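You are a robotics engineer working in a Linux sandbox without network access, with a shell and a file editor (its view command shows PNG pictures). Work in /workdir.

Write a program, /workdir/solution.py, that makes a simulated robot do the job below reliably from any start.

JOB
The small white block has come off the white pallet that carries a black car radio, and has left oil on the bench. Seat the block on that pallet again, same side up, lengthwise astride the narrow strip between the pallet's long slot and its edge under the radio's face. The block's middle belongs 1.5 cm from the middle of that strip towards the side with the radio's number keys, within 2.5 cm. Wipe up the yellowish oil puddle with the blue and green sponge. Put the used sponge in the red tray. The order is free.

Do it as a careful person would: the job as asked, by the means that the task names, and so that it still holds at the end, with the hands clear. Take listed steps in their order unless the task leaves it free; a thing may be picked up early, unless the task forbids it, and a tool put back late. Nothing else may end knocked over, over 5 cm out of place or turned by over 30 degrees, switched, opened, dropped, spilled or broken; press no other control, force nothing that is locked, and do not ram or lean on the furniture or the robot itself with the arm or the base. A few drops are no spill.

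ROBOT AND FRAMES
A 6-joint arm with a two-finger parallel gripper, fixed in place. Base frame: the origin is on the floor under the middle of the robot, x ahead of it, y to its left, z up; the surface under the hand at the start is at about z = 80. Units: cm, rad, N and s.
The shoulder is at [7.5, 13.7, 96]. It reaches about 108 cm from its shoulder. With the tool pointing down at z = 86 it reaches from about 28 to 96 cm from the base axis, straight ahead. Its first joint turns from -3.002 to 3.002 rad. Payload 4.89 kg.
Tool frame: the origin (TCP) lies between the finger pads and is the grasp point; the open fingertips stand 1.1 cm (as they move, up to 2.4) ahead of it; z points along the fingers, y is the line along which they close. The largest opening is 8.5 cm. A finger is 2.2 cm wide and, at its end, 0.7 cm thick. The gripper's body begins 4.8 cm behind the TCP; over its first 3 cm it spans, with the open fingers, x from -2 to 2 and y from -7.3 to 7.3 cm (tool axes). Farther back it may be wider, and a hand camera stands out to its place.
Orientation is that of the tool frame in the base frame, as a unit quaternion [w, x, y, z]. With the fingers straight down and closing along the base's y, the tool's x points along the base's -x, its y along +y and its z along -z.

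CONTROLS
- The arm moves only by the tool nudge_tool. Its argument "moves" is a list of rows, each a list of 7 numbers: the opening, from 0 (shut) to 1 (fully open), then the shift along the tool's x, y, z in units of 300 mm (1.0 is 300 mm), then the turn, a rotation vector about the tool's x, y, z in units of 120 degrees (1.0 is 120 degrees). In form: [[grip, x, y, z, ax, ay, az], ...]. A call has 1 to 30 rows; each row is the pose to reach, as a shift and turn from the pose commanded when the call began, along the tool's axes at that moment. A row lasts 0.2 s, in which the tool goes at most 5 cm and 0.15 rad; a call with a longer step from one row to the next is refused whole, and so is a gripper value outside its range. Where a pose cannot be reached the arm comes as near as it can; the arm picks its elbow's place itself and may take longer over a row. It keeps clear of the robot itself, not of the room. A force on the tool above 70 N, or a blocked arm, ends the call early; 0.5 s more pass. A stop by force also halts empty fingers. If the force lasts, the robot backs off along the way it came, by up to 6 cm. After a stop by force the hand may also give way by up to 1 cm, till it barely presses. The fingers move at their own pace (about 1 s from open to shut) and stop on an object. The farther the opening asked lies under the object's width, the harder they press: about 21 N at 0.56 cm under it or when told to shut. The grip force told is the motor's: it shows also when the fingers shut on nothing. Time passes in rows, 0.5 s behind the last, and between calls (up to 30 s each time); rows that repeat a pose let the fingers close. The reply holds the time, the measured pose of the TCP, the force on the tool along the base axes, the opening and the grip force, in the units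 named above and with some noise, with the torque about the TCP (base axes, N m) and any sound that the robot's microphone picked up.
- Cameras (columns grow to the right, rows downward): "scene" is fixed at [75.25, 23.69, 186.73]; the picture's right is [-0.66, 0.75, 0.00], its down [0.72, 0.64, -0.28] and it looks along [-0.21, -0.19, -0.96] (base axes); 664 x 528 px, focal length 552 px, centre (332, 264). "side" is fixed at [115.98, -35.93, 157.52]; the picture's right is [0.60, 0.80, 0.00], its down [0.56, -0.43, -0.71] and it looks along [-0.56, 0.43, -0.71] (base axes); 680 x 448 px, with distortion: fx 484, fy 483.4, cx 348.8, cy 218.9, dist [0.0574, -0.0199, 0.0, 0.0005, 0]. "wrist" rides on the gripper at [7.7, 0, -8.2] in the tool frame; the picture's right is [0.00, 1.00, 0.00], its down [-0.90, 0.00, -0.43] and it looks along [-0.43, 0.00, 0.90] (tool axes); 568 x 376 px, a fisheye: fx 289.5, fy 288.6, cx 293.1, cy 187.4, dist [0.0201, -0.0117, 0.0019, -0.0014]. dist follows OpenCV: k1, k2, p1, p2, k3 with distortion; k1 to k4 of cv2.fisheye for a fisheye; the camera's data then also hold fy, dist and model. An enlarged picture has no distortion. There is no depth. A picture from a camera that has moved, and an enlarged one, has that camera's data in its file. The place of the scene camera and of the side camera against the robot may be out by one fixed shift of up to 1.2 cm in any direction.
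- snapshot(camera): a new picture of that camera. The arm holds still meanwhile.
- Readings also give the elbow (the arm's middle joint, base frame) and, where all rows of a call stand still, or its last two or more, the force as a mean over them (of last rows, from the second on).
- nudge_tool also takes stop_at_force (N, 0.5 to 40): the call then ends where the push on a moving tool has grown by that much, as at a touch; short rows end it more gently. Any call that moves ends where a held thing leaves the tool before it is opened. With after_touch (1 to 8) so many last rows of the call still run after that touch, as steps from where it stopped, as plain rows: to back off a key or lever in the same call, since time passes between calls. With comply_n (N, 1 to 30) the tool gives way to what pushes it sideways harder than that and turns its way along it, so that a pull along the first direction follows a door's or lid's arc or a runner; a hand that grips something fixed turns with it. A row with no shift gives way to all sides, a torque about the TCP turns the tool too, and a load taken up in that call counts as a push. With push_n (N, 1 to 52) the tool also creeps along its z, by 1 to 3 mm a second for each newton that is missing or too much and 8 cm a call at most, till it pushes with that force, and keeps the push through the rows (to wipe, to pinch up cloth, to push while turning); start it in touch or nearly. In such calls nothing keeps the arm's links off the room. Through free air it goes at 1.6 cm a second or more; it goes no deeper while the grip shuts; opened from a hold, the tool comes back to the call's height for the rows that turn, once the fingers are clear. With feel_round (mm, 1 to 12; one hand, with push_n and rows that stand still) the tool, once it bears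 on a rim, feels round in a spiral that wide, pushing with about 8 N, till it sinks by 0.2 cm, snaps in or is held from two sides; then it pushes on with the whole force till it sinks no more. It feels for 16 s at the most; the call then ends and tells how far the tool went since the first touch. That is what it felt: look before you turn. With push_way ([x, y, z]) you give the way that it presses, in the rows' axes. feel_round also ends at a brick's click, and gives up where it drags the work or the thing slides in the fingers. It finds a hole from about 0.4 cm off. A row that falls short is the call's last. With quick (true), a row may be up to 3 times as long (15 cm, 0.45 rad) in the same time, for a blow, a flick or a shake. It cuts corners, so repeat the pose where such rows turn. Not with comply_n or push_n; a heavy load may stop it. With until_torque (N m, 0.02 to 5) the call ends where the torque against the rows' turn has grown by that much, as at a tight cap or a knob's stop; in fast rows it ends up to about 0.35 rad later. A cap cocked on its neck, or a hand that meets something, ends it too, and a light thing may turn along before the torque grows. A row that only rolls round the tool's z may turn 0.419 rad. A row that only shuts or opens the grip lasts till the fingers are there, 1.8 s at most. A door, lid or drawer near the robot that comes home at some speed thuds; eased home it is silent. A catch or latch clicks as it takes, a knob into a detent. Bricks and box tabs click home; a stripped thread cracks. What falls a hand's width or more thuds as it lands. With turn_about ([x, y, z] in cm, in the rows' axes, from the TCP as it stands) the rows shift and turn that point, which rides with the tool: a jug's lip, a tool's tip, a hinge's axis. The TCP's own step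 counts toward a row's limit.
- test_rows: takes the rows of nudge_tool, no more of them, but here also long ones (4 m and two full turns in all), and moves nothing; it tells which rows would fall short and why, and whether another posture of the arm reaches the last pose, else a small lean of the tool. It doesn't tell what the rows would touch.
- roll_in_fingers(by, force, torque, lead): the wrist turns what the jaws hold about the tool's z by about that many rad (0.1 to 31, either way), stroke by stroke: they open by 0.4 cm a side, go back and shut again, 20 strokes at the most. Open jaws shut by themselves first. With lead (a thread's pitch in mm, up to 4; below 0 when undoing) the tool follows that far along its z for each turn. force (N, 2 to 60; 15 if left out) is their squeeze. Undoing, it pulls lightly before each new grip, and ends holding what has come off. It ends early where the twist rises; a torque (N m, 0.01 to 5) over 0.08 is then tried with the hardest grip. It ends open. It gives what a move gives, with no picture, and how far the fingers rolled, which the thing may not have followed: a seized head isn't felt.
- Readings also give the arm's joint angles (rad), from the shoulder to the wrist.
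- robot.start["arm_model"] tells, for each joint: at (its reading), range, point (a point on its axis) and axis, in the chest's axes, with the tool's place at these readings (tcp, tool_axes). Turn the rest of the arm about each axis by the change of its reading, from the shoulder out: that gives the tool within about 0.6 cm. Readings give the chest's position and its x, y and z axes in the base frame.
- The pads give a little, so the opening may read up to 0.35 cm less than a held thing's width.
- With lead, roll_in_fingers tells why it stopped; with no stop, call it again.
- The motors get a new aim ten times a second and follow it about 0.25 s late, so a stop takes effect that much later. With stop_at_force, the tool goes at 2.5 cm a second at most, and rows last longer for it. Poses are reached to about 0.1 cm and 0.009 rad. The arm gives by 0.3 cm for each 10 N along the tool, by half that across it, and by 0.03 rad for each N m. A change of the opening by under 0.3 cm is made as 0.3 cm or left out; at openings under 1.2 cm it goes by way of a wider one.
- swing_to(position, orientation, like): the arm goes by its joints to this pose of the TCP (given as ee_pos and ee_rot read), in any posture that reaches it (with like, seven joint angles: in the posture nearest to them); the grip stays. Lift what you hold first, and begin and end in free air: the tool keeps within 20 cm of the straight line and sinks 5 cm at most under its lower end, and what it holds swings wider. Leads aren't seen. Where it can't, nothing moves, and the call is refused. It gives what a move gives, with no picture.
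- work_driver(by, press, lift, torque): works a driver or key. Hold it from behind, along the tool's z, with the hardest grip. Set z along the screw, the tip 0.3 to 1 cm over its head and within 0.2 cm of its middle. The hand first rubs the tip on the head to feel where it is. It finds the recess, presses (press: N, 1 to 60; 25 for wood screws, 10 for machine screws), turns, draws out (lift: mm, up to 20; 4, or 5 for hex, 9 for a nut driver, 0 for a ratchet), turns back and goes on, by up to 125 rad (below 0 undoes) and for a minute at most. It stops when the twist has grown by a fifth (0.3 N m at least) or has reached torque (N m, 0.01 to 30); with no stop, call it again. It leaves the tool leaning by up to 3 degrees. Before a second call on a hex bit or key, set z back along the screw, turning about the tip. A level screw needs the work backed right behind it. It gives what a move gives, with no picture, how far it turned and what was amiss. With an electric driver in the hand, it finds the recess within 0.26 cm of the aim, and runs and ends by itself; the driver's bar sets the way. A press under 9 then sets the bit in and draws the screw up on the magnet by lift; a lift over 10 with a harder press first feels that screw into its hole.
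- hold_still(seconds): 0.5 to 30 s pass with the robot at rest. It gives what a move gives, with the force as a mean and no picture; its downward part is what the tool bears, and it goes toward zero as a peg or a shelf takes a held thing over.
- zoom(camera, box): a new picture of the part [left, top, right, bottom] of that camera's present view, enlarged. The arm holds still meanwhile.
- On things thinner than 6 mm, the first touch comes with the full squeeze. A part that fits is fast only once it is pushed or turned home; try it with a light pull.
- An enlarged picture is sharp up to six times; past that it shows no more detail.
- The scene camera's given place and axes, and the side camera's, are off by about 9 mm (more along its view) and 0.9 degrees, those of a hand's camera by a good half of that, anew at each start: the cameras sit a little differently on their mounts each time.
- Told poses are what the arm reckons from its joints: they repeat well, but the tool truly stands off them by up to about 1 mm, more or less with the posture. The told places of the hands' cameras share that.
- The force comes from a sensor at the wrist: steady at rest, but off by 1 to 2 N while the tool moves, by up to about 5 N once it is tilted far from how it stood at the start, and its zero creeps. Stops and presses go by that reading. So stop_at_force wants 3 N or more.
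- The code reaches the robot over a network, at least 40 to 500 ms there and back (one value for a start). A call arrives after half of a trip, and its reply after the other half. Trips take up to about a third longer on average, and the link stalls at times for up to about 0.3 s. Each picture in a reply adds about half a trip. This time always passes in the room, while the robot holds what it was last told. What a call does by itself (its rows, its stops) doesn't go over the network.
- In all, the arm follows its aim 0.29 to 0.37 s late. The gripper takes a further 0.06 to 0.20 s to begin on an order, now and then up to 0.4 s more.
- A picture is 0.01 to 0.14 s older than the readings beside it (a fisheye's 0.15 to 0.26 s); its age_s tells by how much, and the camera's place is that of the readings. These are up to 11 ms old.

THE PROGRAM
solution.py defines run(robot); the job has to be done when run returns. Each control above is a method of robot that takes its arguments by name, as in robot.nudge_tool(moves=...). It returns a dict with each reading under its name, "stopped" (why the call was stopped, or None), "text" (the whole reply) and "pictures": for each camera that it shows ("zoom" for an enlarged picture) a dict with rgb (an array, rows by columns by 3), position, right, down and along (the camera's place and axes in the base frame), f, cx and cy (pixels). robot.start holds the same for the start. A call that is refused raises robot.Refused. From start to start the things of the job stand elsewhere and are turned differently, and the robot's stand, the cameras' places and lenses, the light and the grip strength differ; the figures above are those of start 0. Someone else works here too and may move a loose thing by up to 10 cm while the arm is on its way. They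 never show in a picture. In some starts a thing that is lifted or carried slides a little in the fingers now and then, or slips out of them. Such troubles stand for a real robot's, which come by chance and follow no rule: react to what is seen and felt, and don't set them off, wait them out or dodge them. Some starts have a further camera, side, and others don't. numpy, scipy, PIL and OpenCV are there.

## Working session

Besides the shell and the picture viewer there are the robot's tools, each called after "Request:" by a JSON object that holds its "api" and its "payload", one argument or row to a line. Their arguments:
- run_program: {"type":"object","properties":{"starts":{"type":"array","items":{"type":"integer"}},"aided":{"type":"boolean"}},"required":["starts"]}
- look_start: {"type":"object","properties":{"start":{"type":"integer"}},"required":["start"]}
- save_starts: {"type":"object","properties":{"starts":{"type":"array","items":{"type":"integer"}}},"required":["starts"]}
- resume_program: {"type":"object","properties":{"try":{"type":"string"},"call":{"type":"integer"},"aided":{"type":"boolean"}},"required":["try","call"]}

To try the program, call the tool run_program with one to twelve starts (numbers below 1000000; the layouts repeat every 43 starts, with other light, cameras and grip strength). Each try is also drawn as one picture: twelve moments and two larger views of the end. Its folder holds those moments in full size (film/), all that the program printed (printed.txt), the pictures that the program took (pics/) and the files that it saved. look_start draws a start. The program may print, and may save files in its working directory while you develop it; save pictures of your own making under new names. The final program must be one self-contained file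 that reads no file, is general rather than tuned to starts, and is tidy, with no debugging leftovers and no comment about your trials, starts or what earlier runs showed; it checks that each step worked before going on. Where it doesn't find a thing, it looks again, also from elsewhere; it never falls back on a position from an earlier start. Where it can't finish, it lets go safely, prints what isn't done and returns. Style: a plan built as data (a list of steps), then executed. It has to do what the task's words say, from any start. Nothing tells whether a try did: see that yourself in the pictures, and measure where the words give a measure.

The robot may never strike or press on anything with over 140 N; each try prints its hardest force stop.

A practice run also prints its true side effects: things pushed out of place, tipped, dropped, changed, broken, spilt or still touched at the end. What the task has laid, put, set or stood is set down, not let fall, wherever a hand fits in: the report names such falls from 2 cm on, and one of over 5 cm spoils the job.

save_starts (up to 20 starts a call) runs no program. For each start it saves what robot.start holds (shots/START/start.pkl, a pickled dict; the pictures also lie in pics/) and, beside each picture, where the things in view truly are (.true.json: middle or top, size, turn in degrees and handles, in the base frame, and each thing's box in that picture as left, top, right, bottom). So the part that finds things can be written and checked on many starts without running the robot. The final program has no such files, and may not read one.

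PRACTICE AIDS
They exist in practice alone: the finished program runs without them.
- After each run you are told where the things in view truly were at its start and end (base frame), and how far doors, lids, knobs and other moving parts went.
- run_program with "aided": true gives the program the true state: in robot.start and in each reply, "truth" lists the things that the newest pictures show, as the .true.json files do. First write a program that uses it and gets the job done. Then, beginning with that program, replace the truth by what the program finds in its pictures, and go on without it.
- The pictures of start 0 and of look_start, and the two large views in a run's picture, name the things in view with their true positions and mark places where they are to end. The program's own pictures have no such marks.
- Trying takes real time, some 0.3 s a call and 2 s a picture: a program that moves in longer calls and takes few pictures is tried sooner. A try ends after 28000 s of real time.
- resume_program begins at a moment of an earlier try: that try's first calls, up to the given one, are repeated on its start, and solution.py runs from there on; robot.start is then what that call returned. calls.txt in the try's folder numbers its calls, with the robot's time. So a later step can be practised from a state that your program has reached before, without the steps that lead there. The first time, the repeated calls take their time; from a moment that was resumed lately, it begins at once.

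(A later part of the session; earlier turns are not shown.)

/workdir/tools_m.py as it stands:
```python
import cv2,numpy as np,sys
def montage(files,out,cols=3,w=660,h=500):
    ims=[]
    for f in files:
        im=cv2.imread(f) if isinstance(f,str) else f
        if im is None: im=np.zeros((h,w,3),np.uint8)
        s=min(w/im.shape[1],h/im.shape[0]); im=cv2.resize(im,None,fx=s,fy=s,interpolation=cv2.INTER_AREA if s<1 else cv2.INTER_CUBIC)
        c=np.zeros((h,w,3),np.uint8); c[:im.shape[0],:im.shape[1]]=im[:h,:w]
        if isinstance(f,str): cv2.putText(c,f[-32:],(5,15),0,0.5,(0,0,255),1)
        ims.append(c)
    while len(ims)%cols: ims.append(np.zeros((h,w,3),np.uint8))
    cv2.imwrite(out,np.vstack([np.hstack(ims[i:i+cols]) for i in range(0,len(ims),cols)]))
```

Request:
{"api": "run_program", "payload": {
  "starts": [20,21,22,23,24,25,26,27,28,29,30,31],
  "aided": false
}}

```text
start 20: the program ran to its end; ended at 167 s after 104 calls; force stops 0; side effects: none; picture: runs/021_start20/film.png
truly, at the start (base frame, cm): small white edge block middle [76.1, -8.3, 80.9], turned -108.0 degrees; pallet front edge top [90.7, 16.8, 80.0], turned -45.0 degrees; sponge middle [42.3, 10.5, 81.6]; reject tray middle [78.6, -35.2, 82.7], turned -19.0 degrees; scan button middle [46.9, 28.8, 82.6], slid to -0.0 (shut 0.0, open 0.2); yellow code scanner middle [47.7, 27.9, 81.3], turned -45.0 degrees; radio power key middle [87.0, 28.5, 93.6], slid to -0.0 (shut 0.0, open 0.1); radio fm key middle [86.2, 29.1, 92.0], slid to -0.0 (shut 0.0, open 0.1); radio am key middle [87.4, 27.6, 92.0], slid to -0.0 (shut 0.0, open 0.1); radio aux key middle [86.0, 29.0, 90.4], slid to -0.0 (shut 0.0, open 0.1); radio disc key middle [87.3, 27.5,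 90.4], slid to -0.0 (shut 0.0, open 0.1); radio upper left soft key middle [88.9, 25.5, 90.2], slid to -0.0 (shut 0.0, open 0.1); radio mute key middle [85.8, 28.8, 88.8], slid to -0.0 (shut 0.0, open 0.1); radio test key middle [87.1, 27.3, 88.8], slid to -0.0 (shut 0.0, open 0.1); radio lower left soft key middle [88.7, 25.3, 88.1], slid to -0.0 (shut 0.0, open 0.1)
truly, at the end (base frame, cm): small white edge block middle [91.0, 16.7, 80.9], turned -45.0 degrees; pallet front edge top [90.7, 16.8, 80.0], turned -45.0 degrees; sponge middle [78.4, -35.1, 82.0]; reject tray middle [78.6, -35.2, 82.7], turned -19.0 degrees; screwdriver bit middle [91.9, -18.7, 83.1], turned to -0.0 degrees (shut 0.0, open 360.0); screwdriver chuck middle [93.7, -20.5, 83.1], slid to -0.0 (shut 0.0, open 0.3); radio number one key middle [99.3, 15.7, 92.1], slid to -0.0 (shut 0.0, open 0.1); radio eject key middle [100.6, 14.9, 93.6], slid to -0.0 (shut 0.0, open 0.1); steel screw dish middle [96.9, -11.3, 80.9], turned -45.0 degrees; radio upper right soft key middle [97.6, 16.8, 90.2], slid to -0.0 (shut 0.0, open 0.1); radio number four key middle [99.2, 15.6, 90.8], slid to -0.0 (shut 0.0, open 0.1); radio number two key middle [100.5, 14.7, 92.1], slid to -0.0 (shut 0.0, open 0.1); radio upper left soft key middle [88.9, 25.5, 90.2], slid to -0.0 (shut 0.0, open 0.1); radio power key middle [87.0, 28.5, 93.6], slid to -0.0 (shut 0.0, open 0.1); radio am key middle [87.4, 27.6, 92.0], slid to -0.0 (shut 0.0, open 0.1); radio number five key middle [100.3, 14.6, 90.8], slid to -0.0 (shut 0.0, open 0.1)
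truly, parts that move: scan button slides from 0 (shut) to 2 (open) mm: -0 at the start, -0 to -0 on the way, -0 at the end; radio power key slides from 0 (shut) to 1 (open) mm: -0 at the start, -0 to -0 on the way, -0 at the end; radio fm key slides from 0 (shut) to 1 (open) mm: -0 at the start, -0 to -0 on the way, -0 at the end; radio am key slides from 0 (shut) to 1 (open) mm: -0 at the start, -0 to -0 on the way, -0 at the end; radio aux key slides from 0 (shut) to 1 (open) mm: -0 at the start, -0 to -0 on the way, -0 at the end; radio disc key slides from 0 (shut) to 1 (open) mm: -0 at the start, -0 to -0 on the way, -0 at the end; radio upper left soft key slides from 0 (shut) to 1 (open) mm: -0 at the start, -0 to -0 on the way, -0 at the end; radio mute key slides from 0 (shut) to 1 (open) mm: -0 at the start, -0 to -0 on the way, -0 at the end
done: the pallet is found and measured
done: the block is seated on the pallet
done: the oil is wiped up
done: the sponge is laid in the red tray
done: the block is in its seat at the end
done: the hand is clear of the work

start 21: the program ran to its end; ended at 168 s after 103 calls; force stops 0; side effects: none; picture: runs/021_start21/film.png
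truly, at the start (base frame, cm): small white edge block middle [81.9, -5.9, 80.9], turned 9.0 degrees; pallet front edge top [90.7, 16.8, 80.0], turned -45.0 degrees; sponge middle [60.4, 11.6, 81.6]; reject tray middle [68.2, -25.0, 82.7], turned -45.0 degrees
truly, at the end (base frame, cm): small white edge block middle [91.0, 16.7, 80.9], turned -45.0 degrees; pallet front edge top [90.7, 16.8, 80.0], turned -45.0 degrees; sponge middle [68.3, -25.0, 82.0]; reject tray middle [68.2, -25.0, 82.7], turned -45.0 degrees; screwdriver bit middle [91.9, -18.7, 83.1], turned to -0.0 degrees (shut 0.0, open 360.0); screwdriver chuck middle [93.7, -20.5, 83.1], slid to -0.0 (shut 0.0, open 0.3); radio number one key middle [99.3, 15.7, 92.1], slid to -0.0 (shut 0.0, open 0.1); radio eject key middle [100.6, 14.9, 93.6], slid to -0.0 (shut 0.0, open 0.1); radio upper right soft key middle [97.6, 16.8, 90.2], slid to -0.0 (shut 0.0, open 0.1); steel screw dish middle [96.9, -11.3, 80.9], turned -45.0 degrees; radio number four key middle [99.2, 15.6, 90.8], slid to -0.0 (shut 0.0, open 0.1); radio number two key middle [100.5, 14.7, 92.1], slid to -0.0 (shut 0.0, open 0.1); radio upper left soft key middle [88.9, 25.5, 90.2], slid to -0.0 (shut 0.0, open 0.1); radio power key middle [87.0, 28.5, 93.6], slid to -0.0 (shut 0.0, open 0.1); radio am key middle [87.4, 27.6, 92.0], slid to -0.0 (shut 0.0, open 0.1); radio number five key middle [100.3, 14.6, 90.8], slid to -0.0 (shut 0.0, open 0.1)
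truly, parts that move: radio power key slides from 0 (shut) to 1 (open) mm: -0 at the start, -0 to -0 on the way, -0 at the end; radio am key slides from 0 (shut) to 1 (open) mm: -0 at the start, -0 to -0 on the way, -0 at the end; radio upper left soft key slides from 0 (shut) to 1 (open) mm: -0 at the start, -0 to -0 on the way, -0 at the end; radio fm key slides from 0 (shut) to 1 (open) mm: -0 at the start, -0 to -0 on the way, -0 at the end; radio disc key slides from 0 (shut) to 1 (open) mm: -0 at the start, -0 to -0 on the way, -0 at the end; radio number one key slides from 0 (shut) to 1 (open) mm: -0 at the start, -0 to -0 on the way, -0 at the end; radio eject key slides from 0 (shut) to 1 (open) mm: -0 at the start, -0 to -0 on the way, -0 at the end; radio upper right soft key slides from 0 (shut) to 1 (open) mm: -0 at the start, -0 to -0 on the way, -0 at the end
done: the pallet is found and measured
done: the block is seated on the pallet
done: the oil is wiped up
done: the sponge is laid in the red tray
done: the block is in its seat at the end
done: the hand is clear of the work

start 22: the program ran to its end; ended at 315 s after 180 calls; force stops 0; side effects: none; picture: runs/021_start22/film.png
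truly, at the start (base frame, cm): small white edge block middle [62.5, 37.4, 80.9], turned 129.0 degrees; pallet front edge top [57.3, 71.0, 80.0], turned 0.0 degrees; sponge middle [30.0, 57.4, 81.6]; reject tray middle [89.8, 30.6, 82.7], turned -5.0 degrees; scan button middle [17.8, 48.5, 82.6], slid to -0.0 (shut 0.0, open 0.2); yellow code scanner middle [19.0, 48.5, 81.3], turned 0.0 degrees; label printer plug middle [-1.5, 53.8, 86.2], turned 0.0 degrees; radio power key middle [46.4, 76.7, 93.6], slid to -0.0 (shut 0.0, open 0.1); radio fm key middle [45.4, 76.5, 92.0], slid to -0.0 (shut 0.0, open 0.1); radio aux key middle [45.4, 76.3, 90.4], slid to -0.0 (shut 0.0, open 0.1); radio am key middle [47.3, 76.3, 92.0], slid to -0.0 (shut 0.0, open 0.1); radio mute key middle [45.4, 76.1, 88.8], slid to -0.0 (shut 0.0, open 0.1); radio disc key middle [47.3, 76.1, 90.4], slid to -0.0 (shut 0.0, open 0.1); label printer cord middle [-4.7, 47.9, 80.8]; radio test key middle [47.3, 75.9, 88.8], slid to -0.0 (shut 0.0, open 0.1); radio volume knob middle [46.2, 74.9, 85.5], turned to 0.0 degrees (shut 0.0, open 270.0)
truly, at the end (base frame, cm): small white edge block middle [57.5, 71.1, 80.9], turned 0.0 degrees; pallet front edge top [57.3, 71.0, 80.0], turned 0.0 degrees; sponge middle [89.9, 30.2, 82.0]; reject tray middle [89.8, 30.6, 82.7], turned -5.0 degrees; screwdriver bit middle [83.2, 46.7, 83.1], turned to -0.0 degrees (shut 0.0, open 360.0); screwdriver chuck middle [85.8, 46.7, 83.1], slid to -0.0 (shut 0.0, open 0.3); pan head screw middle [80.7, 56.6, 80.7], turned 22.0 degrees; radio number one key middle [64.2, 76.3, 92.1], slid to -0.0 (shut 0.0, open 0.1); radio eject key middle [65.7, 76.7, 93.6], slid to -0.0 (shut 0.0, open 0.1); steel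 screw dish middle [81.5, 55.5, 80.9], turned 0.0 degrees; radio upper right soft key middle [62.2, 75.9, 90.2], slid to -0.0 (shut 0.0, open 0.1); radio number two key middle [65.7, 76.4, 92.1], slid to -0.0 (shut 0.0, open 0.1); radio upper left soft key middle [49.9, 75.9, 90.2], slid to -0.0 (shut 0.0, open 0.1); radio power key middle [46.4, 76.7, 93.6], slid to -0.0 (shut 0.0, open 0.1); radio am key middle [47.3, 76.3, 92.0], slid to -0.0 (shut 0.0, open 0.1); radio lower right soft key middle [62.2, 75.6, 88.1], slid to -0.0 (shut 0.0, open 0.1)
truly, parts that move: scan button slides from 0 (shut) to 2 (open) mm: -0 at the start, -0 to -0 on the way, -0 at the end; radio power key slides from 0 (shut) to 1 (open) mm: -0 at the start, -0 to -0 on the way, -0 at the end; radio fm key slides from 0 (shut) to 1 (open) mm: -0 at the start, -0 to -0 on the way, -0 at the end; radio aux key slides from 0 (shut) to 1 (open) mm: -0 at the start, -0 to -0 on the way, -0 at the end; radio am key slides from 0 (shut) to 1 (open) mm: -0 at the start, -0 to -0 on the way, -0 at the end; radio mute key slides from 0 (shut) to 1 (open) mm: -0 at the start, -0 to -0 on the way, -0 at the end; radio disc key slides from 0 (shut) to 1 (open) mm: -0 at the start, -0 to -0 on the way, -0 at the end; radio test key slides from 0 (shut) to 1 (open) mm: -0 at the start, -0 to -0 on the way, -0 at the end
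setback: the thing slipped out of the fingers
setback: the thing slipped out of the fingers
setback: the block has slid too far in the fingers
done: the pallet is found and measured
done: the block is seated on the pallet
done: the oil is wiped up
done: the sponge is laid in the red tray
done: the block is in its seat at the end
done: the hand is clear of the work

start 23: the program ran to its end; ended at 235 s after 145 calls; force stops 0; side effects: none; picture: runs/021_start23/film.png
truly, at the start (base frame, cm): small white edge block middle [52.5, 60.2, 80.9], turned 144.0 degrees; pallet front edge top [52.3, 71.0, 80.0], turned 0.0 degrees; sponge middle [27.4, 45.3, 81.6]; reject tray middle [67.7, 27.0, 82.7], turned 62.0 degrees; scan button middle [12.8, 48.5, 82.6], slid to -0.0 (shut 0.0, open 0.2); yellow code scanner middle [14.0, 48.5, 81.3], turned 0.0 degrees; radio power key middle [41.4, 76.7, 93.6], slid to -0.0 (shut 0.0, open 0.1); radio fm key middle [40.4, 76.5, 92.0], slid to -0.0 (shut 0.0, open 0.1); radio am key middle [42.3, 76.3, 92.0], slid to -0.0 (shut 0.0, open 0.1); radio aux key middle [40.4, 76.3, 90.4], slid to -0.0 (shut 0.0, open 0.1); radio disc key middle [42.3, 76.1, 90.4], slid to -0.0 (shut 0.0, open 0.1); radio mute key middle [40.4, 76.1, 88.8], slid to -0.0 (shut 0.0, open 0.1); radio upper left soft key middle [44.9, 75.9, 90.2], slid to -0.0 (shut 0.0, open 0.1); radio test key middle [42.3, 75.9, 88.8], slid to -0.0 (shut 0.0, open 0.1); radio lower left soft key middle [44.9, 75.6, 88.1], slid to -0.0 (shut 0.0, open 0.1); radio volume knob middle [41.2, 74.9, 85.5], turned to 0.0 degrees (shut 0.0, open 270.0)
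truly, at the end (base frame, cm): small white edge block middle [53.2, 71.1, 80.9], turned 1.0 degrees; pallet front edge top [52.3, 71.0, 80.0], turned 0.0 degrees; sponge middle [67.8, 26.9, 82.0]; reject tray middle [67.7, 27.0, 82.7], turned 62.0 degrees; screwdriver bit middle [78.2, 46.7, 83.1], turned to -0.0 degrees (shut 0.0, open 360.0); screwdriver chuck middle [80.8, 46.7, 83.1], slid to -0.0 (shut 0.0, open 0.3); radio number one key middle [59.2, 76.3, 92.1], slid to -0.0 (shut 0.0, open 0.1); radio eject key middle [60.7, 76.7, 93.6], slid to -0.0 (shut 0.0, open 0.1); radio upper right soft key middle [57.2, 75.9, 90.2], slid to -0.0 (shut 0.0, open 0.1); steel screw dish middle [76.5, 55.5, 80.9], turned 0.0 degrees; radio number four key middle [59.2, 76.1, 90.8], slid to -0.0 (shut 0.0, open 0.1); radio number two key middle [60.7, 76.4, 92.1], slid to -0.0 (shut 0.0, open 0.1); radio upper left soft key middle [44.9, 75.9, 90.2], slid to -0.0 (shut 0.0, open 0.1); radio power key middle [41.4, 76.7, 93.6], slid to -0.0 (shut 0.0, open 0.1); radio am key middle [42.3, 76.3, 92.0], slid to -0.0 (shut 0.0, open 0.1); radio number five key middle [60.7, 76.3, 90.8], slid to -0.0 (shut 0.0, open 0.1)
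truly, parts that move: scan button slides from 0 (shut) to 2 (open) mm: -0 at the start, -0 to -0 on the way, -0 at the end; radio power key slides from 0 (shut) to 1 (open) mm: -0 at the start, -0 to -0 on the way, -0 at the end; radio fm key slides from 0 (shut) to 1 (open) mm: -0 at the start, -0 to -0 on the way, -0 at the end; radio am key slides from 0 (shut) to 1 (open) mm: -0 at the start, -0 to -0 on the way, -0 at the end; radio aux key slides from 0 (shut) to 1 (open) mm: -0 at the start, -0 to -0 on the way, -0 at the end; radio disc key slides from 0 (shut) to 1 (open) mm: -0 at the start, -0 to -0 on the way, -0 at the end; radio mute key slides from 0 (shut) to 1 (open) mm: -0 at the start, -0 to -0 on the way, -0 at the end; radio upper left soft key slides from 0 (shut) to 1 (open) mm: -0 at the start, -0 to -0 on the way, -0 at the end
setback: the block is no longer where it was
setback: the thing slipped out of the fingers
setback: the thing slipped out of the fingers
done: the pallet is found and measured
done: the block is seated on the pallet
done: the oil is wiped up
done: the sponge is laid in the red tray
done: the block is in its seat at the end
done: the hand is clear of the work

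start 24: the program ran to its end; ended at 202 s after 102 calls; force stops 0; side effects: none; picture: runs/021_start24/film.png
truly, at the start (base frame, cm): small white edge block middle [84.0, -3.1, 80.9], turned -11.0 degrees; pallet front edge top [94.3, 13.3, 80.0], turned -45.0 degrees; sponge middle [66.1, 22.6, 81.7]; reject tray middle [74.9, -29.7, 82.7], turned 116.0 degrees
truly, at the end (base frame, cm): small white edge block middle [94.4, 13.3, 80.9], turned -45.0 degrees; pallet front edge top [94.3, 13.3, 80.0], turned -45.0 degrees; sponge middle [74.8, -29.7, 82.0]; reject tray middle [74.9, -29.7, 82.7], turned 116.0 degrees; screwdriver bit middle [95.4, -22.3, 83.1], turned to -0.0 degrees (shut 0.0, open 360.0); screwdriver chuck middle [97.2, -24.1, 83.1], slid to -0.0 (shut 0.0, open 0.3); radio eject key middle [104.2, 11.4, 93.6], slid to -0.0 (shut 0.0, open 0.1); radio upper right soft key middle [101.1, 13.3, 90.2], slid to -0.0 (shut 0.0, open 0.1); steel screw dish middle [100.4, -14.8, 80.9], turned -45.0 degrees; radio upper left soft key middle [92.4, 22.0, 90.2], slid to -0.0 (shut 0.0, open 0.1); radio power key middle [90.5, 25.0, 93.6], slid to -0.0 (shut 0.0, open 0.1); radio am key middle [91.0, 24.1, 92.0], slid to -0.0 (shut 0.0, open 0.1); radio disc key middle [90.8, 23.9, 90.4], slid to -0.0 (shut 0.0, open 0.1); radio lower left soft key middle [92.2, 21.8, 88.1], slid to -0.0 (shut 0.0, open 0.1); radio fm key middle [89.7, 25.6, 92.0], slid to -0.0 (shut 0.0, open 0.1); radio test key middle [90.7, 23.8, 88.8], slid to -0.0 (shut 0.0, open 0.1)
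truly, parts that move: radio power key slides from 0 (shut) to 1 (open) mm: -0 at the start, -0 to -0 on the way, -0 at the end; radio am key slides from 0 (shut) to 1 (open) mm: -0 at the start, -0 to -0 on the way, -0 at the end; radio upper left soft key slides from 0 (shut) to 1 (open) mm: -0 at the start, -0 to -0 on the way, -0 at the end; radio fm key slides from 0 (shut) to 1 (open) mm: -0 at the start, -0 to -0 on the way, -0 at the end; radio disc key slides from 0 (shut) to 1 (open) mm: -0 at the start, -0 to -0 on the way, -0 at the end; radio aux key slides from 0 (shut) to 1 (open) mm: -0 at the start, -0 to -0 on the way, -0 at the end; radio number one key slides from 0 (shut) to 1 (open) mm: -0 at the start, -0 to -0 on the way, -0 at the end; radio test key slides from 0 (shut) to 1 (open) mm: -0 at the start, -0 to -0 on the way, -0 at the end
done: the pallet is found and measured
done: the block is seated on the pallet
done: the oil is wiped up
done: the sponge is laid in the red tray
done: the block is in its seat at the end
done: the hand is clear of the work

start 25: the program ran to its end; ended at 226 s after 145 calls; force stops 0; side effects: none; picture: runs/021_start25/film.png
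truly, at the start (base frame, cm): small white edge block middle [87.8, 8.3, 80.9], turned 86.0 degrees; pallet front edge top [94.3, 20.3, 80.0], turned -45.0 degrees; sponge middle [46.6, 18.6, 81.6]; reject tray middle [72.2, -25.2, 82.7], turned 45.0 degrees
truly, at the end (base frame, cm): small white edge block middle [94.5, 20.2, 80.9], turned -45.0 degrees; pallet front edge top [94.3, 20.3, 80.0], turned -45.0 degrees; sponge middle [72.2, -25.4, 82.0]; reject tray middle [72.2, -25.2, 82.7], turned 45.0 degrees; screwdriver bit middle [95.4, -15.2, 83.1], turned to -0.0 degrees (shut 0.0, open 360.0); screwdriver chuck middle [97.2, -17.0, 83.1], slid to -0.0 (shut 0.0, open 0.3); radio number one key middle [102.8, 19.2, 92.1], slid to -0.0 (shut 0.0, open 0.1); radio eject key middle [104.2, 18.4, 93.6], slid to -0.0 (shut 0.0, open 0.1); steel screw dish middle [100.4, -7.8, 80.9], turned -45.0 degrees; radio upper right soft key middle [101.1, 20.3, 90.2], slid to -0.0 (shut 0.0, open 0.1); radio number four key middle [102.7, 19.1, 90.8], slid to -0.0 (shut 0.0, open 0.1); radio number two key middle [104.0, 18.2, 92.1], slid to -0.0 (shut 0.0, open 0.1); radio upper left soft key middle [92.4, 29.0, 90.2], slid to -0.0 (shut 0.0, open 0.1); radio power key middle [90.5, 32.0, 93.6], slid to -0.0 (shut 0.0, open 0.1); radio number five key middle [103.9, 18.1, 90.8], slid to -0.0 (shut 0.0, open 0.1); radio number seven key middle [102.6, 18.9, 89.5], slid to -0.0 (shut 0.0, open 0.1)
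truly, parts that move: radio power key slides from 0 (shut) to 1 (open) mm: -0 at the start, -0 to -0 on the way, -0 at the end; radio am key slides from 0 (shut) to 1 (open) mm: -0 at the start, -0 to -0 on the way, -0 at the end; radio upper left soft key slides from 0 (shut) to 1 (open) mm: -0 at the start, -0 to -0 on the way, -0 at the end; radio fm key slides from 0 (shut) to 1 (open) mm: -0 at the start, -0 to -0 on the way, -0 at the end; radio disc key slides from 0 (shut) to 1 (open) mm: -0 at the start, -0 to -0 on the way, -0 at the end; radio aux key slides from 0 (shut) to 1 (open) mm: -0 at the start, -0 to -0 on the way, -0 at the end; radio lower left soft key slides from 0 (shut) to 1 (open) mm: -0 at the start, -0 to -0 on the way, -0 at the end; radio test key slides from 0 (shut) to 1 (open) mm: -0 at the start, -0 to -0 on the way, -0 at the end
setback: the block is no longer where it was
done: the pallet is found and measured
done: the block is seated on the pallet
done: the oil is wiped up
done: the sponge is laid in the red tray
done: the block is in its seat at the end
done: the hand is clear of the work

start 26: the program ran to its end; ended at 330 s after 225 calls; force stops 0; side effects: none; picture: runs/021_start26/film.png
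truly, at the start (base frame, cm): small white edge block middle [98.0, 2.7, 80.9], turned -6.0 degrees; pallet front edge top [97.8, 16.8, 80.0], turned -45.0 degrees; sponge middle [75.4, 20.3, 81.7]; reject tray middle [85.8, -33.7, 82.7], turned 119.0 degrees
truly, at the end (base frame, cm): small white edge block middle [98.0, 2.7, 80.9], turned -6.0 degrees; pallet front edge top [97.8, 16.8, 80.0], turned -45.0 degrees; sponge middle [85.7, -33.6, 82.0]; reject tray middle [85.8, -33.7, 82.7], turned 119.0 degrees; screwdriver bit middle [99.0, -18.7, 83.1], turned to -0.0 degrees (shut 0.0, open 360.0); screwdriver chuck middle [100.8, -20.5, 83.1], slid to -0.0 (shut 0.0, open 0.3); pan head screw middle [104.2, -10.0, 80.7], turned -23.0 degrees; steel screw dish middle [103.9, -11.3, 80.9], turned -45.0 degrees; radio number one key middle [106.4, 15.7, 92.1], slid to -0.0 (shut 0.0, open 0.1); radio eject key middle [107.7, 14.9, 93.6], slid to -0.0 (shut 0.0, open 0.1); radio upper right soft key middle [104.7, 16.8, 90.2], slid to -0.0 (shut 0.0, open 0.1); radio number four key middle [106.2, 15.6, 90.8], slid to -0.0 (shut 0.0, open 0.1); radio number two key middle [107.5, 14.7, 92.1], slid to -0.0 (shut 0.0, open 0.1); radio upper left soft key middle [96.0, 25.5, 90.2], slid to -0.0 (shut 0.0, open 0.1); radio number five key middle [107.4, 14.6, 90.8], slid to -0.0 (shut 0.0, open 0.1); radio number seven key middle [106.1, 15.4, 89.5], slid to -0.0 (shut 0.0, open 0.1)
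truly, parts that move: radio power key slides from 0 (shut) to 1 (open) mm: -0 at the start, -0 to -0 on the way, -0 at the end; radio am key slides from 0 (shut) to 1 (open) mm: -0 at the start, -0 to -0 on the way, -0 at the end; radio upper left soft key slides from 0 (shut) to 1 (open) mm: -0 at the start, -0 to -0 on the way, -0 at the end; radio number one key slides from 0 (shut) to 1 (open) mm: -0 at the start, -0 to -0 on the way, -0 at the end; radio fm key slides from 0 (shut) to 1 (open) mm: -0 at the start, -0 to -0 on the way, -0 at the end; radio disc key slides from 0 (shut) to 1 (open) mm: -0 at the start, -0 to -0 on the way, -0 at the end; radio eject key slides from 0 (shut) to 1 (open) mm: -0 at the start, -0 to -0 on the way, -0 at the end; radio upper right soft key slides from 0 (shut) to 1 (open) mm: -0 at the start, -0 to -0 on the way, -0 at the end
setback: there is no safe way to take the block
setback: there is no safe way to take the block
setback: there is no safe way to take the block
setback: there is no safe way to take the block
setback: there is no safe way to take the block
setback: there is no safe way to take the block
setback: there is no safe way to take the block
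setback: there is no safe way to take the block
setback: there is no safe way to take the block
setback: there is no safe way to take the block
setback: there is no safe way to take the block
setback: there is no safe way to take the block
setback: there is no safe way to take the block
setback: there is no safe way to take the block
setback: there is no safe way to take the block
done: the pallet is found and measured
NOT done: the block is seated on the pallet
done: the oil is wiped up
done: the sponge is laid in the red tray
NOT done: the block is in its seat at the end
done: the hand is clear of the work

start 27: the program ran to its end; ended at 190 s after 104 calls; force stops 0; side effects: none; picture: runs/021_start27/film.png
truly, at the start (base frame, cm): small white edge block middle [76.3, -0.3, 80.9], turned 27.0 degrees; pallet front edge top [90.7, 23.9, 80.0], turned -45.0 degrees; sponge middle [45.7, 1.1, 81.6]; reject tray middle [76.2, -22.7, 82.7], turned -98.0 degrees
truly, at the end (base frame, cm): small white edge block middle [90.9, 23.9, 80.9], turned -45.0 degrees; pallet front edge top [90.7, 23.9, 80.0], turned -45.0 degrees; sponge middle [76.2, -23.0, 82.0]; reject tray middle [76.2, -22.7, 82.7], turned -98.0 degrees; screwdriver bit middle [91.9, -11.7, 83.1], turned to -0.0 degrees (shut 0.0, open 360.0); screwdriver chuck middle [93.7, -13.5, 83.1], slid to -0.0 (shut 0.0, open 0.3); radio number one key middle [99.3, 22.8, 92.1], slid to -0.0 (shut 0.0, open 0.1); radio eject key middle [100.6, 22.0, 93.6], slid to -0.0 (shut 0.0, open 0.1); radio upper right soft key middle [97.6, 23.9, 90.2], slid to -0.0 (shut 0.0, open 0.1); steel screw dish middle [96.9, -4.2, 80.9], turned -45.0 degrees; radio number four key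 middle [99.2, 22.6, 90.8], slid to -0.0 (shut 0.0, open 0.1); radio number two key middle [100.5, 21.8, 92.1], slid to -0.0 (shut 0.0, open 0.1); radio upper left soft key middle [88.9, 32.6, 90.2], slid to -0.0 (shut 0.0, open 0.1); radio power key middle [87.0, 35.6, 93.6], slid to -0.0 (shut 0.0, open 0.1); radio am key middle [87.4, 34.7, 92.0], slid to -0.0 (shut 0.0, open 0.1); radio number five key middle [100.3, 21.7, 90.8], slid to -0.0 (shut 0.0, open 0.1)
truly, parts that move: radio eject key slides from 0 (shut) to 1 (open) mm: -0 at the start, -0 to -0 on the way, -0 at the end; radio number one key slides from 0 (shut) to 1 (open) mm: -0 at the start, -0 to -0 on the way, -0 at the end; radio number two key slides from 0 (shut) to 1 (open) mm: -0 at the start, -0 to -0 on the way, -0 at the end; radio number four key slides from 0 (shut) to 1 (open) mm: -0 at the start, -0 to -0 on the way, -0 at the end; radio number three key slides from 0 (shut) to 1 (open) mm: -0 at the start, -0 to -0 on the way, -0 at the end; radio upper right soft key slides from 0 (shut) to 1 (open) mm: -0 at the start, -0 to -0 on the way, -0 at the end; radio number five key slides from 0 (shut) to 1 (open) mm: -0 at the start, -0 to -0 on the way, -0 at the end; radio number seven key slides from 0 (shut) to 1 (open) mm: -0 at the start, -0 to -0 on the way, -0 at the end
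done: the pallet is found and measured
done: the block is seated on the pallet
done: the oil is wiped up
done: the sponge is laid in the red tray
done: the block is in its seat at the end
done: the hand is clear of the work

start 28: the program ran to its end; ended at 219 s after 128 calls; force stops 0; side effects: none; picture: runs/021_start28/film.png
truly, at the start (base frame, cm): small white edge block middle [87.8, 10.5, 80.9], turned 31.0 degrees; pallet front edge top [94.2, 20.3, 80.0], turned -45.0 degrees; sponge middle [76.7, 14.7, 81.6]; reject tray middle [86.0, -25.6, 82.7], turned -176.0 degrees
truly, at the end (base frame, cm): small white edge block middle [94.5, 20.2, 80.9], turned -45.0 degrees; pallet front edge top [94.2, 20.3, 80.0], turned -45.0 degrees; sponge middle [86.0, -25.6, 82.0]; reject tray middle [86.0, -25.6, 82.7], turned -176.0 degrees; screwdriver bit middle [95.4, -15.2, 83.1], turned to -0.0 degrees (shut 0.0, open 360.0); screwdriver chuck middle [97.2, -17.0, 83.1], slid to -0.0 (shut 0.0, open 0.3); radio number one key middle [102.8, 19.2, 92.1], slid to -0.0 (shut 0.0, open 0.1); radio eject key middle [104.2, 18.4, 93.6], slid to -0.0 (shut 0.0, open 0.1); radio upper right soft key middle [101.1, 20.4, 90.2], slid to -0.0 (shut 0.0, open 0.1); steel screw dish middle [100.4, -7.7, 80.9], turned -45.0 degrees; radio number four key middle [102.7, 19.1, 90.8], slid to -0.0 (shut 0.0, open 0.1); radio number two key middle [104.0, 18.3, 92.1], slid to -0.0 (shut 0.0, open 0.1); radio upper left soft key middle [92.4, 29.1, 90.2], slid to -0.0 (shut 0.0, open 0.1); radio power key middle [90.5, 32.1, 93.6], slid to -0.0 (shut 0.0, open 0.1); radio am key middle [91.0, 31.1, 92.0], slid to -0.0 (shut 0.0, open 0.1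); radio number five key middle [103.9, 18.1, 90.8], slid to -0.0 (shut 0.0, open 0.1)
truly, parts that move: radio power key slides from 0 (shut) to 1 (open) mm: -0 at the start, -0 to -0 on the way, -0 at the end; radio am key slides from 0 (shut) to 1 (open) mm: -0 at the start, -0 to -0 on the way, -0 at the end; radio upper left soft key slides from 0 (shut) to 1 (open) mm: -0 at the start, -0 to -0 on the way, -0 at the end; radio fm key slides from 0 (shut) to 1 (open) mm: -0 at the start, -0 to -0 on the way, -0 at the end; radio disc key slides from 0 (shut) to 1 (open) mm: -0 at the start, -0 to -0 on the way, -0 at the end; radio number one key slides from 0 (shut) to 1 (open) mm: -0 at the start, -0 to -0 on the way, -0 at the end; radio aux key slides from 0 (shut) to 1 (open) mm: -0 at the start, -0 to -0 on the way, -0 at the end; radio eject key slides from 0 (shut) to 1 (open) mm: -0 at the start, -0 to -0 on the way, -0 at the end
setback: the fingers missed the block
done: the pallet is found and measured
done: the block is seated on the pallet
done: the oil is wiped up
done: the sponge is laid in the red tray
done: the block is in its seat at the end
done: the hand is clear of the work

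start 29: the program ran to its end; ended at 229 s after 128 calls; force stops 0; side effects: none; picture: runs/021_start29/film.png
truly, at the start (base frame, cm): small white edge block middle [87.2, -9.1, 80.9], turned 112.0 degrees; pallet front edge top [94.3, 13.2, 80.0], turned -45.0 degrees; sponge middle [46.6, 6.0, 81.6]; reject tray middle [77.4, -27.7, 82.7], turned 33.0 degrees; scan button middle [50.4, 25.2, 82.6], slid to -0.0 (shut 0.0, open 0.2); yellow code scanner middle [51.3, 24.4, 81.3], turned -45.0 degrees; label printer plug middle [40.5, 42.6, 86.2], turned -45.0 degrees; radio power key middle [90.5, 25.0, 93.6], slid to -0.0 (shut 0.0, open 0.1); radio fm key middle [89.7, 25.6, 92.0], slid to -0.0 (shut 0.0, open 0.1); label printer cord middle [34.1, 40.7, 80.8]; radio aux key middle [89.6, 25.4, 90.4], slid to -0.0 (shut 0.0, open 0.1); radio am key middle [91.0, 24.0, 92.0], slid to -0.0 (shut 0.0, open 0.1); printer lid middle [21.2, 36.7, 88.2], turned to -0.0 degrees (shut 0.0, open 110.0); blue print button middle [18.0, 29.3, 87.7], slid to -0.0 (shut 0.0, open 0.2); radio mute key middle [89.4, 25.3, 88.8], slid to -0.0 (shut 0.0, open 0.1); radio disc key middle [90.8, 23.9, 90.4], slid to -0.0 (shut 0.0, open 0.1)
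truly, at the end (base frame, cm): small white edge block middle [94.6, 13.1, 80.9], turned -45.0 degrees; pallet front edge top [94.3, 13.2, 80.0], turned -45.0 degrees; sponge middle [77.5, -27.9, 82.0]; reject tray middle [77.4, -27.7, 82.7], turned 33.0 degrees; screwdriver bit middle [95.4, -22.3, 83.1], turned to -0.0 degrees (shut 0.0, open 360.0); screwdriver chuck middle [97.2, -24.1, 83.1], slid to -0.0 (shut 0.0, open 0.3); steel screw dish middle [100.4, -14.8, 80.9], turned -45.0 degrees; radio number one key middle [102.8, 12.1, 92.1], slid to -0.0 (shut 0.0, open 0.1); radio eject key middle [104.2, 11.3, 93.6], slid to -0.0 (shut 0.0, open 0.1); radio upper right soft key middle [101.1, 13.3, 90.2], slid to -0.0 (shut 0.0, open 0.1); radio number four key middle [102.7, 12.0, 90.8], slid to -0.0 (shut 0.0, open 0.1); radio number two key middle [104.0, 11.2, 92.1], slid to -0.0 (shut 0.0, open 0.1); radio upper left soft key middle [92.4, 21.9, 90.2], slid to -0.0 (shut 0.0, open 0.1); radio power key middle [90.5, 25.0, 93.6], slid to -0.0 (shut 0.0, open 0.1); radio number five key middle [103.9, 11.0, 90.8], slid to -0.0 (shut 0.0, open 0.1); radio number seven key middle [102.6, 11.9, 89.5], slid to -0.0 (shut 0.0, open 0.1)
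truly, parts that move: scan button slides from 0 (shut) to 2 (open) mm: -0 at the start, -0 to -0 on the way, -0 at the end; radio power key slides from 0 (shut) to 1 (open) mm: -0 at the start, -0 to -0 on the way, -0 at the end; radio fm key slides from 0 (shut) to 1 (open) mm: -0 at the start, -0 to -0 on the way, -0 at the end; radio aux key slides from 0 (shut) to 1 (open) mm: -0 at the start, -0 to -0 on the way, -0 at the end; radio am key slides from 0 (shut) to 1 (open) mm: -0 at the start, -0 to -0 on the way, -0 at the end; printer lid turns from 0 (shut) to 110 (open) degrees: -0 at the start, -0 to -0 on the way, -0 at the end; blue print button slides from 0 (shut) to 2 (open) mm: -0 at the start, -0 to -0 on the way, -0 at the end; radio mute key slides from 0 (shut) to 1 (open) mm: -0 at the start, -0 to -0 on the way, -0 at the end
done: the pallet is found and measured
done: the block is seated on the pallet
done: the oil is wiped up
done: the sponge is laid in the red tray
done: the block is in its seat at the end
done: the hand is clear of the work

start 30: the program ran to its end; ended at 299 s after 170 calls; force stops 0; side effects: none; picture: runs/021_start30/film.png
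truly, at the start (base frame, cm): small white edge block middle [69.7, -2.5, 80.9], turned 150.0 degrees; pallet front edge top [87.2, 20.3, 80.0], turned -45.0 degrees; sponge middle [72.4, 15.3, 81.6]; reject tray middle [68.3, -21.8, 82.7], turned 15.0 degrees
truly, at the end (base frame, cm): small white edge block middle [87.3, 20.3, 80.9], turned -45.0 degrees; pallet front edge top [87.2, 20.3, 80.0], turned -45.0 degrees; sponge middle [68.3, -21.7, 82.0]; reject tray middle [68.3, -21.8, 82.7], turned 15.0 degrees; screwdriver bit middle [88.4, -15.2, 83.1], turned to -0.0 degrees (shut 0.0, open 360.0); screwdriver chuck middle [90.2, -17.0, 83.1], slid to -0.0 (shut 0.0, open 0.3); radio number one key middle [95.8, 19.2, 92.1], slid to -0.0 (shut 0.0, open 0.1); radio eject key middle [97.1, 18.4, 93.6], slid to -0.0 (shut 0.0, open 0.1); radio upper right soft key middle [94.1, 20.4, 90.2], slid to -0.0 (shut 0.0, open 0.1); steel screw dish middle [93.3, -7.7, 80.9], turned -45.0 degrees; radio number four key middle [95.6, 19.1, 90.8], slid to -0.0 (shut 0.0, open 0.1); radio number two key middle [96.9, 18.3, 92.1], slid to -0.0 (shut 0.0, open 0.1); radio upper left soft key middle [85.4, 29.1, 90.2], slid to -0.0 (shut 0.0, open 0.1); radio power key middle [83.4, 32.1, 93.6], slid to -0.0 (shut 0.0, open 0.1); radio am key middle [83.9, 31.1, 92.0], slid to -0.0 (shut 0.0, open 0.1); radio number five key middle [96.8, 18.1, 90.8], slid to -0.0 (shut 0.0, open 0.1)
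truly, parts that move: radio power key slides from 0 (shut) to 1 (open) mm: -0 at the start, -0 to -0 on the way, -0 at the end; radio am key slides from 0 (shut) to 1 (open) mm: -0 at the start, -0 to -0 on the way, -0 at the end; radio eject key slides from 0 (shut) to 1 (open) mm: -0 at the start, -0 to -0 on the way, -0 at the end; radio number one key slides from 0 (shut) to 1 (open) mm: -0 at the start, -0 to -0 on the way, -0 at the end; radio upper left soft key slides from 0 (shut) to 1 (open) mm: -0 at the start, -0 to -0 on the way, -0 at the end; radio upper right soft key slides from 0 (shut) to 1 (open) mm: -0 at the start, -0 to -0 on the way, -0 at the end; radio fm key slides from 0 (shut) to 1 (open) mm: -0 at the start, -0 to -0 on the way, -0 at the end; radio disc key slides from 0 (shut) to 1 (open) mm: -0 at the start, -0 to -0 on the way, -0 at the end
setback: the block is no longer where it was
setback: the thing slipped out of the fingers
done: the pallet is found and measured
done: the block is seated on the pallet
done: the oil is wiped up
done: the sponge is laid in the red tray
done: the block is in its seat at the end
done: the hand is clear of the work

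start 31: the program ran to its end; ended at 209 s after 128 calls; force stops 0; side effects: none; picture: runs/021_start31/film.png
truly, at the start (base frame, cm): small white edge block middle [85.6, 7.8, 80.9], turned 173.0 degrees; pallet front edge top [94.2, 20.3, 80.0], turned -45.0 degrees; sponge middle [50.8, 3.8, 81.6]; reject tray middle [83.2, -22.7, 82.7], turned 134.0 degrees
truly, at the end (base frame, cm): small white edge block middle [94.5, 20.2, 80.9], turned -45.0 degrees; pallet front edge top [94.2, 20.3, 80.0], turned -45.0 degrees; sponge middle [83.3, -22.9, 82.0]; reject tray middle [83.2, -22.7, 82.7], turned 134.0 degrees; screwdriver bit middle [95.4, -15.2, 83.1], turned to -0.0 degrees (shut 0.0, open 360.0); screwdriver chuck middle [97.2, -17.0, 83.1], slid to -0.0 (shut 0.0, open 0.3); radio number one key middle [102.8, 19.2, 92.1], slid to -0.0 (shut 0.0, open 0.1); radio eject key middle [104.2, 18.4, 93.6], slid to -0.0 (shut 0.0, open 0.1); steel screw dish middle [100.4, -7.7, 80.9], turned -45.0 degrees; radio upper right soft key middle [101.1, 20.4, 90.2], slid to -0.0 (shut 0.0, open 0.1); radio number four key middle [102.7, 19.1, 90.8], slid to -0.0 (shut 0.0, open 0.1); radio number two key middle [104.0, 18.3, 92.1], slid to -0.0 (shut 0.0, open 0.1); radio upper left soft key middle [92.4, 29.1, 90.2], slid to -0.0 (shut 0.0, open 0.1); radio power key middle [90.5, 32.1, 93.6], slid to -0.0 (shut 0.0, open 0.1); radio number five key middle [103.9, 18.1, 90.8], slid to -0.0 (shut 0.0, open 0.1); radio am key middle [91.0, 31.1, 92.0], slid to -0.0 (shut 0.0, open 0.1)
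truly, parts that move: radio power key slides from 0 (shut) to 1 (open) mm: -0 at the start, -0 to -0 on the way, -0 at the end; radio am key slides from 0 (shut) to 1 (open) mm: -0 at the start, -0 to -0 on the way, -0 at the end; radio upper left soft key slides from 0 (shut) to 1 (open) mm: -0 at the start, -0 to -0 on the way, -0 at the end; radio fm key slides from 0 (shut) to 1 (open) mm: -0 at the start, -0 to -0 on the way, -0 at the end; radio disc key slides from 0 (shut) to 1 (open) mm: -0 at the start, -0 to -0 on the way, -0 at the end; radio number one key slides from 0 (shut) to 1 (open) mm: -0 at the start, -0 to -0 on the way, -0 at the end; radio eject key slides from 0 (shut) to 1 (open) mm: -0 at the start, -0 to -0 on the way, -0 at the end; radio aux key slides from 0 (shut) to 1 (open) mm: -0 at the start, -0 to -0 on the way, -0 at the end
setback: the block is no longer where it was
done: the pallet is found and measured
done: the block is seated on the pallet
done: the oil is wiped up
done: the sponge is laid in the red tray
done: the block is in its seat at the end
done: the hand is clear of the work
```

View /workdir/runs/021_start26/film.png

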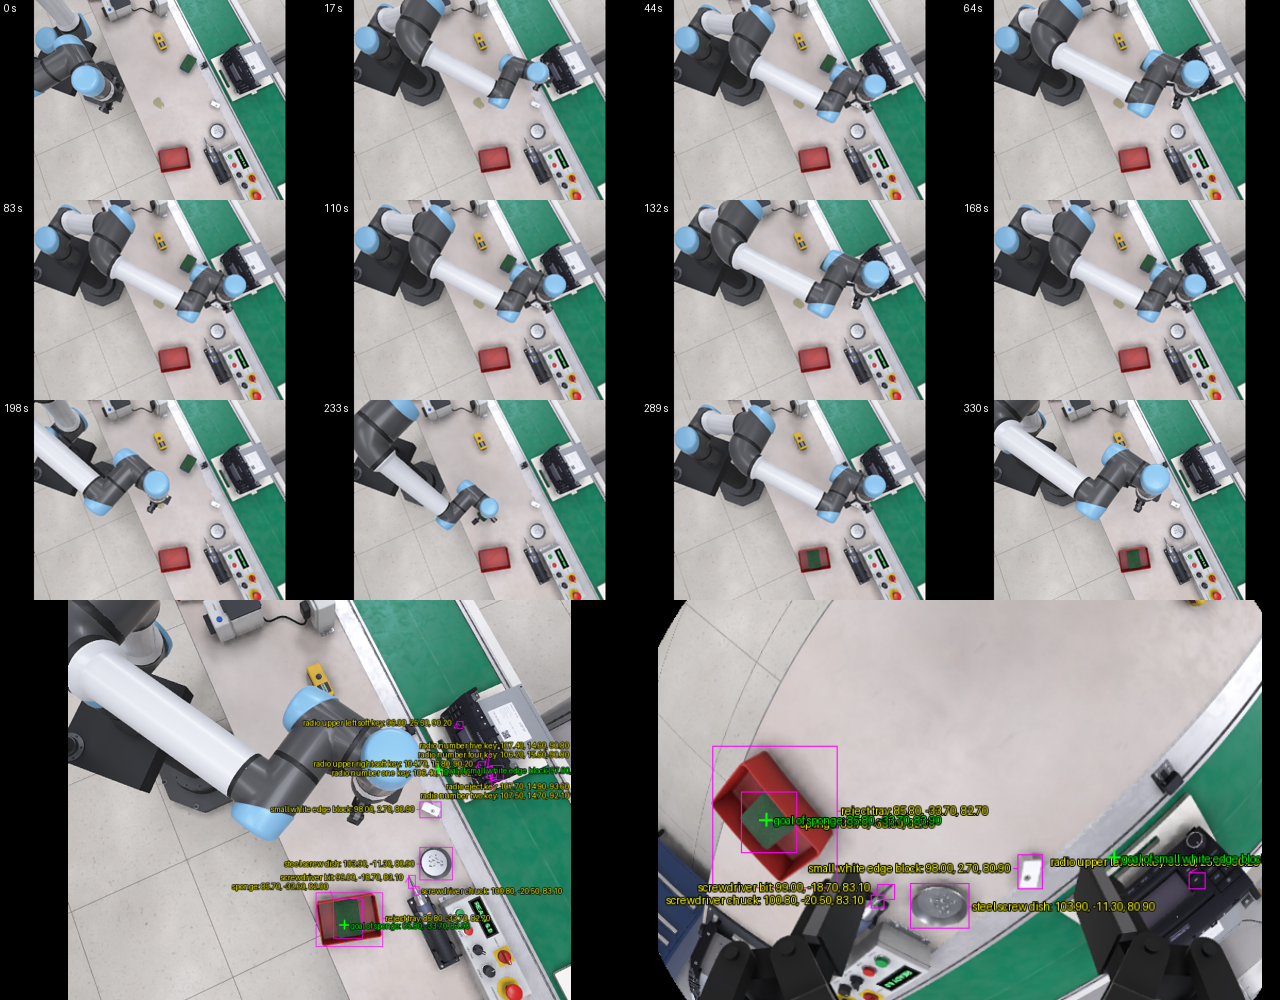

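```bash
cd /workdir && cat dev/t_lib.py; ls dev shots | head -80
```

```text
import sys,pickle,json,time,glob,re,os; sys.path.insert(0,'/workdir')
os.chdir('/workdir/tmp'); exec(open('../solution.py').read()); os.chdir('/workdir')
from tools_m import montage
def rdir(r):
    r,_,s=str(r).partition('.'); return glob.glob(f'runs/{int(r):03d}_start{s or "*"}')[0]
def mount_of(r):
    l=[l for l in open(rdir(r)+'/log.txt') if l.startswith('mount')][-1]; a,b=[np.array(x.split(),float) for x in re.findall(r'\[([^\]]*)\]',l)[:2]]; return frame(a,b)
def seat_of(r):
    l=[l for l in open(rdir(r)+'/log.txt') if l.startswith('mount')][-1]; a=np.array(re.findall(r'\[([^\]]*)\]',l)[2].split(),float); return level((*a[:2],80),math.radians(float(l.split('yaw')[1].split()[0])))
def pic(r,n):
    d=pickle.load(open(f'{rdir(r)}/p{n:02d}.pkl','rb')); return list(d['pictures'].values())[0],{t['name']:t for t in d['truth'] or []}
def true_block(T):
    b=T['small white edge block']; p=level(b['centre'],math.radians(b['yaw']+90))@frame(turn=(0,math.radians(b['tilt']),0)); return p@frame(-BLOCK.middle)
def closeup(r,n,target=None):
    c,T=pic(r,n); p=true_block(T) if target is None else None
    return CloseUp(c,mount_of(r),place(p,BLOCK.middle) if target is None else np.array(target)),p
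def draw(v,shape,pose,txt=''):
    im=np.ascontiguousarray(v.rgb[...,::-1].astype('u1')); m=v.match(shape,pose,.08); i,px,n=shape.drawn(pose,v)
    for p,w in zip(px,m.weights/shape.lengths[i]): cv2.circle(im,tuple(np.round(p).astype(int)),2,(0,200,0) if w>.5 else (0,0,255),-1)
    cv2.putText(im,txt,(5,25),0,.8,(255,0,0),2); return im
dev:
base.py
geo1.py
hand.py
p1_head.py
p2_edges.py
p3_arm.py
p4_job.py
p9_debug.py
stats.py
sub.py
t_blk.py
t_blk2.py
t_blk3.py
t_dbg.py
t_edge.py
t_hold.py
t_hold2.py
t_lib.py
t_pal.py
t_s13.py
t_spot.py
t_x.py
x1.py
x_inject.py

shots:
0
1
10
11
12
13
14
15
16
17
18
19
2
3
4
43
44
45
46
47
48
49
5
50
51
52
53
54
55
56
57
58
59
6
60
61
62
7
8
9
```

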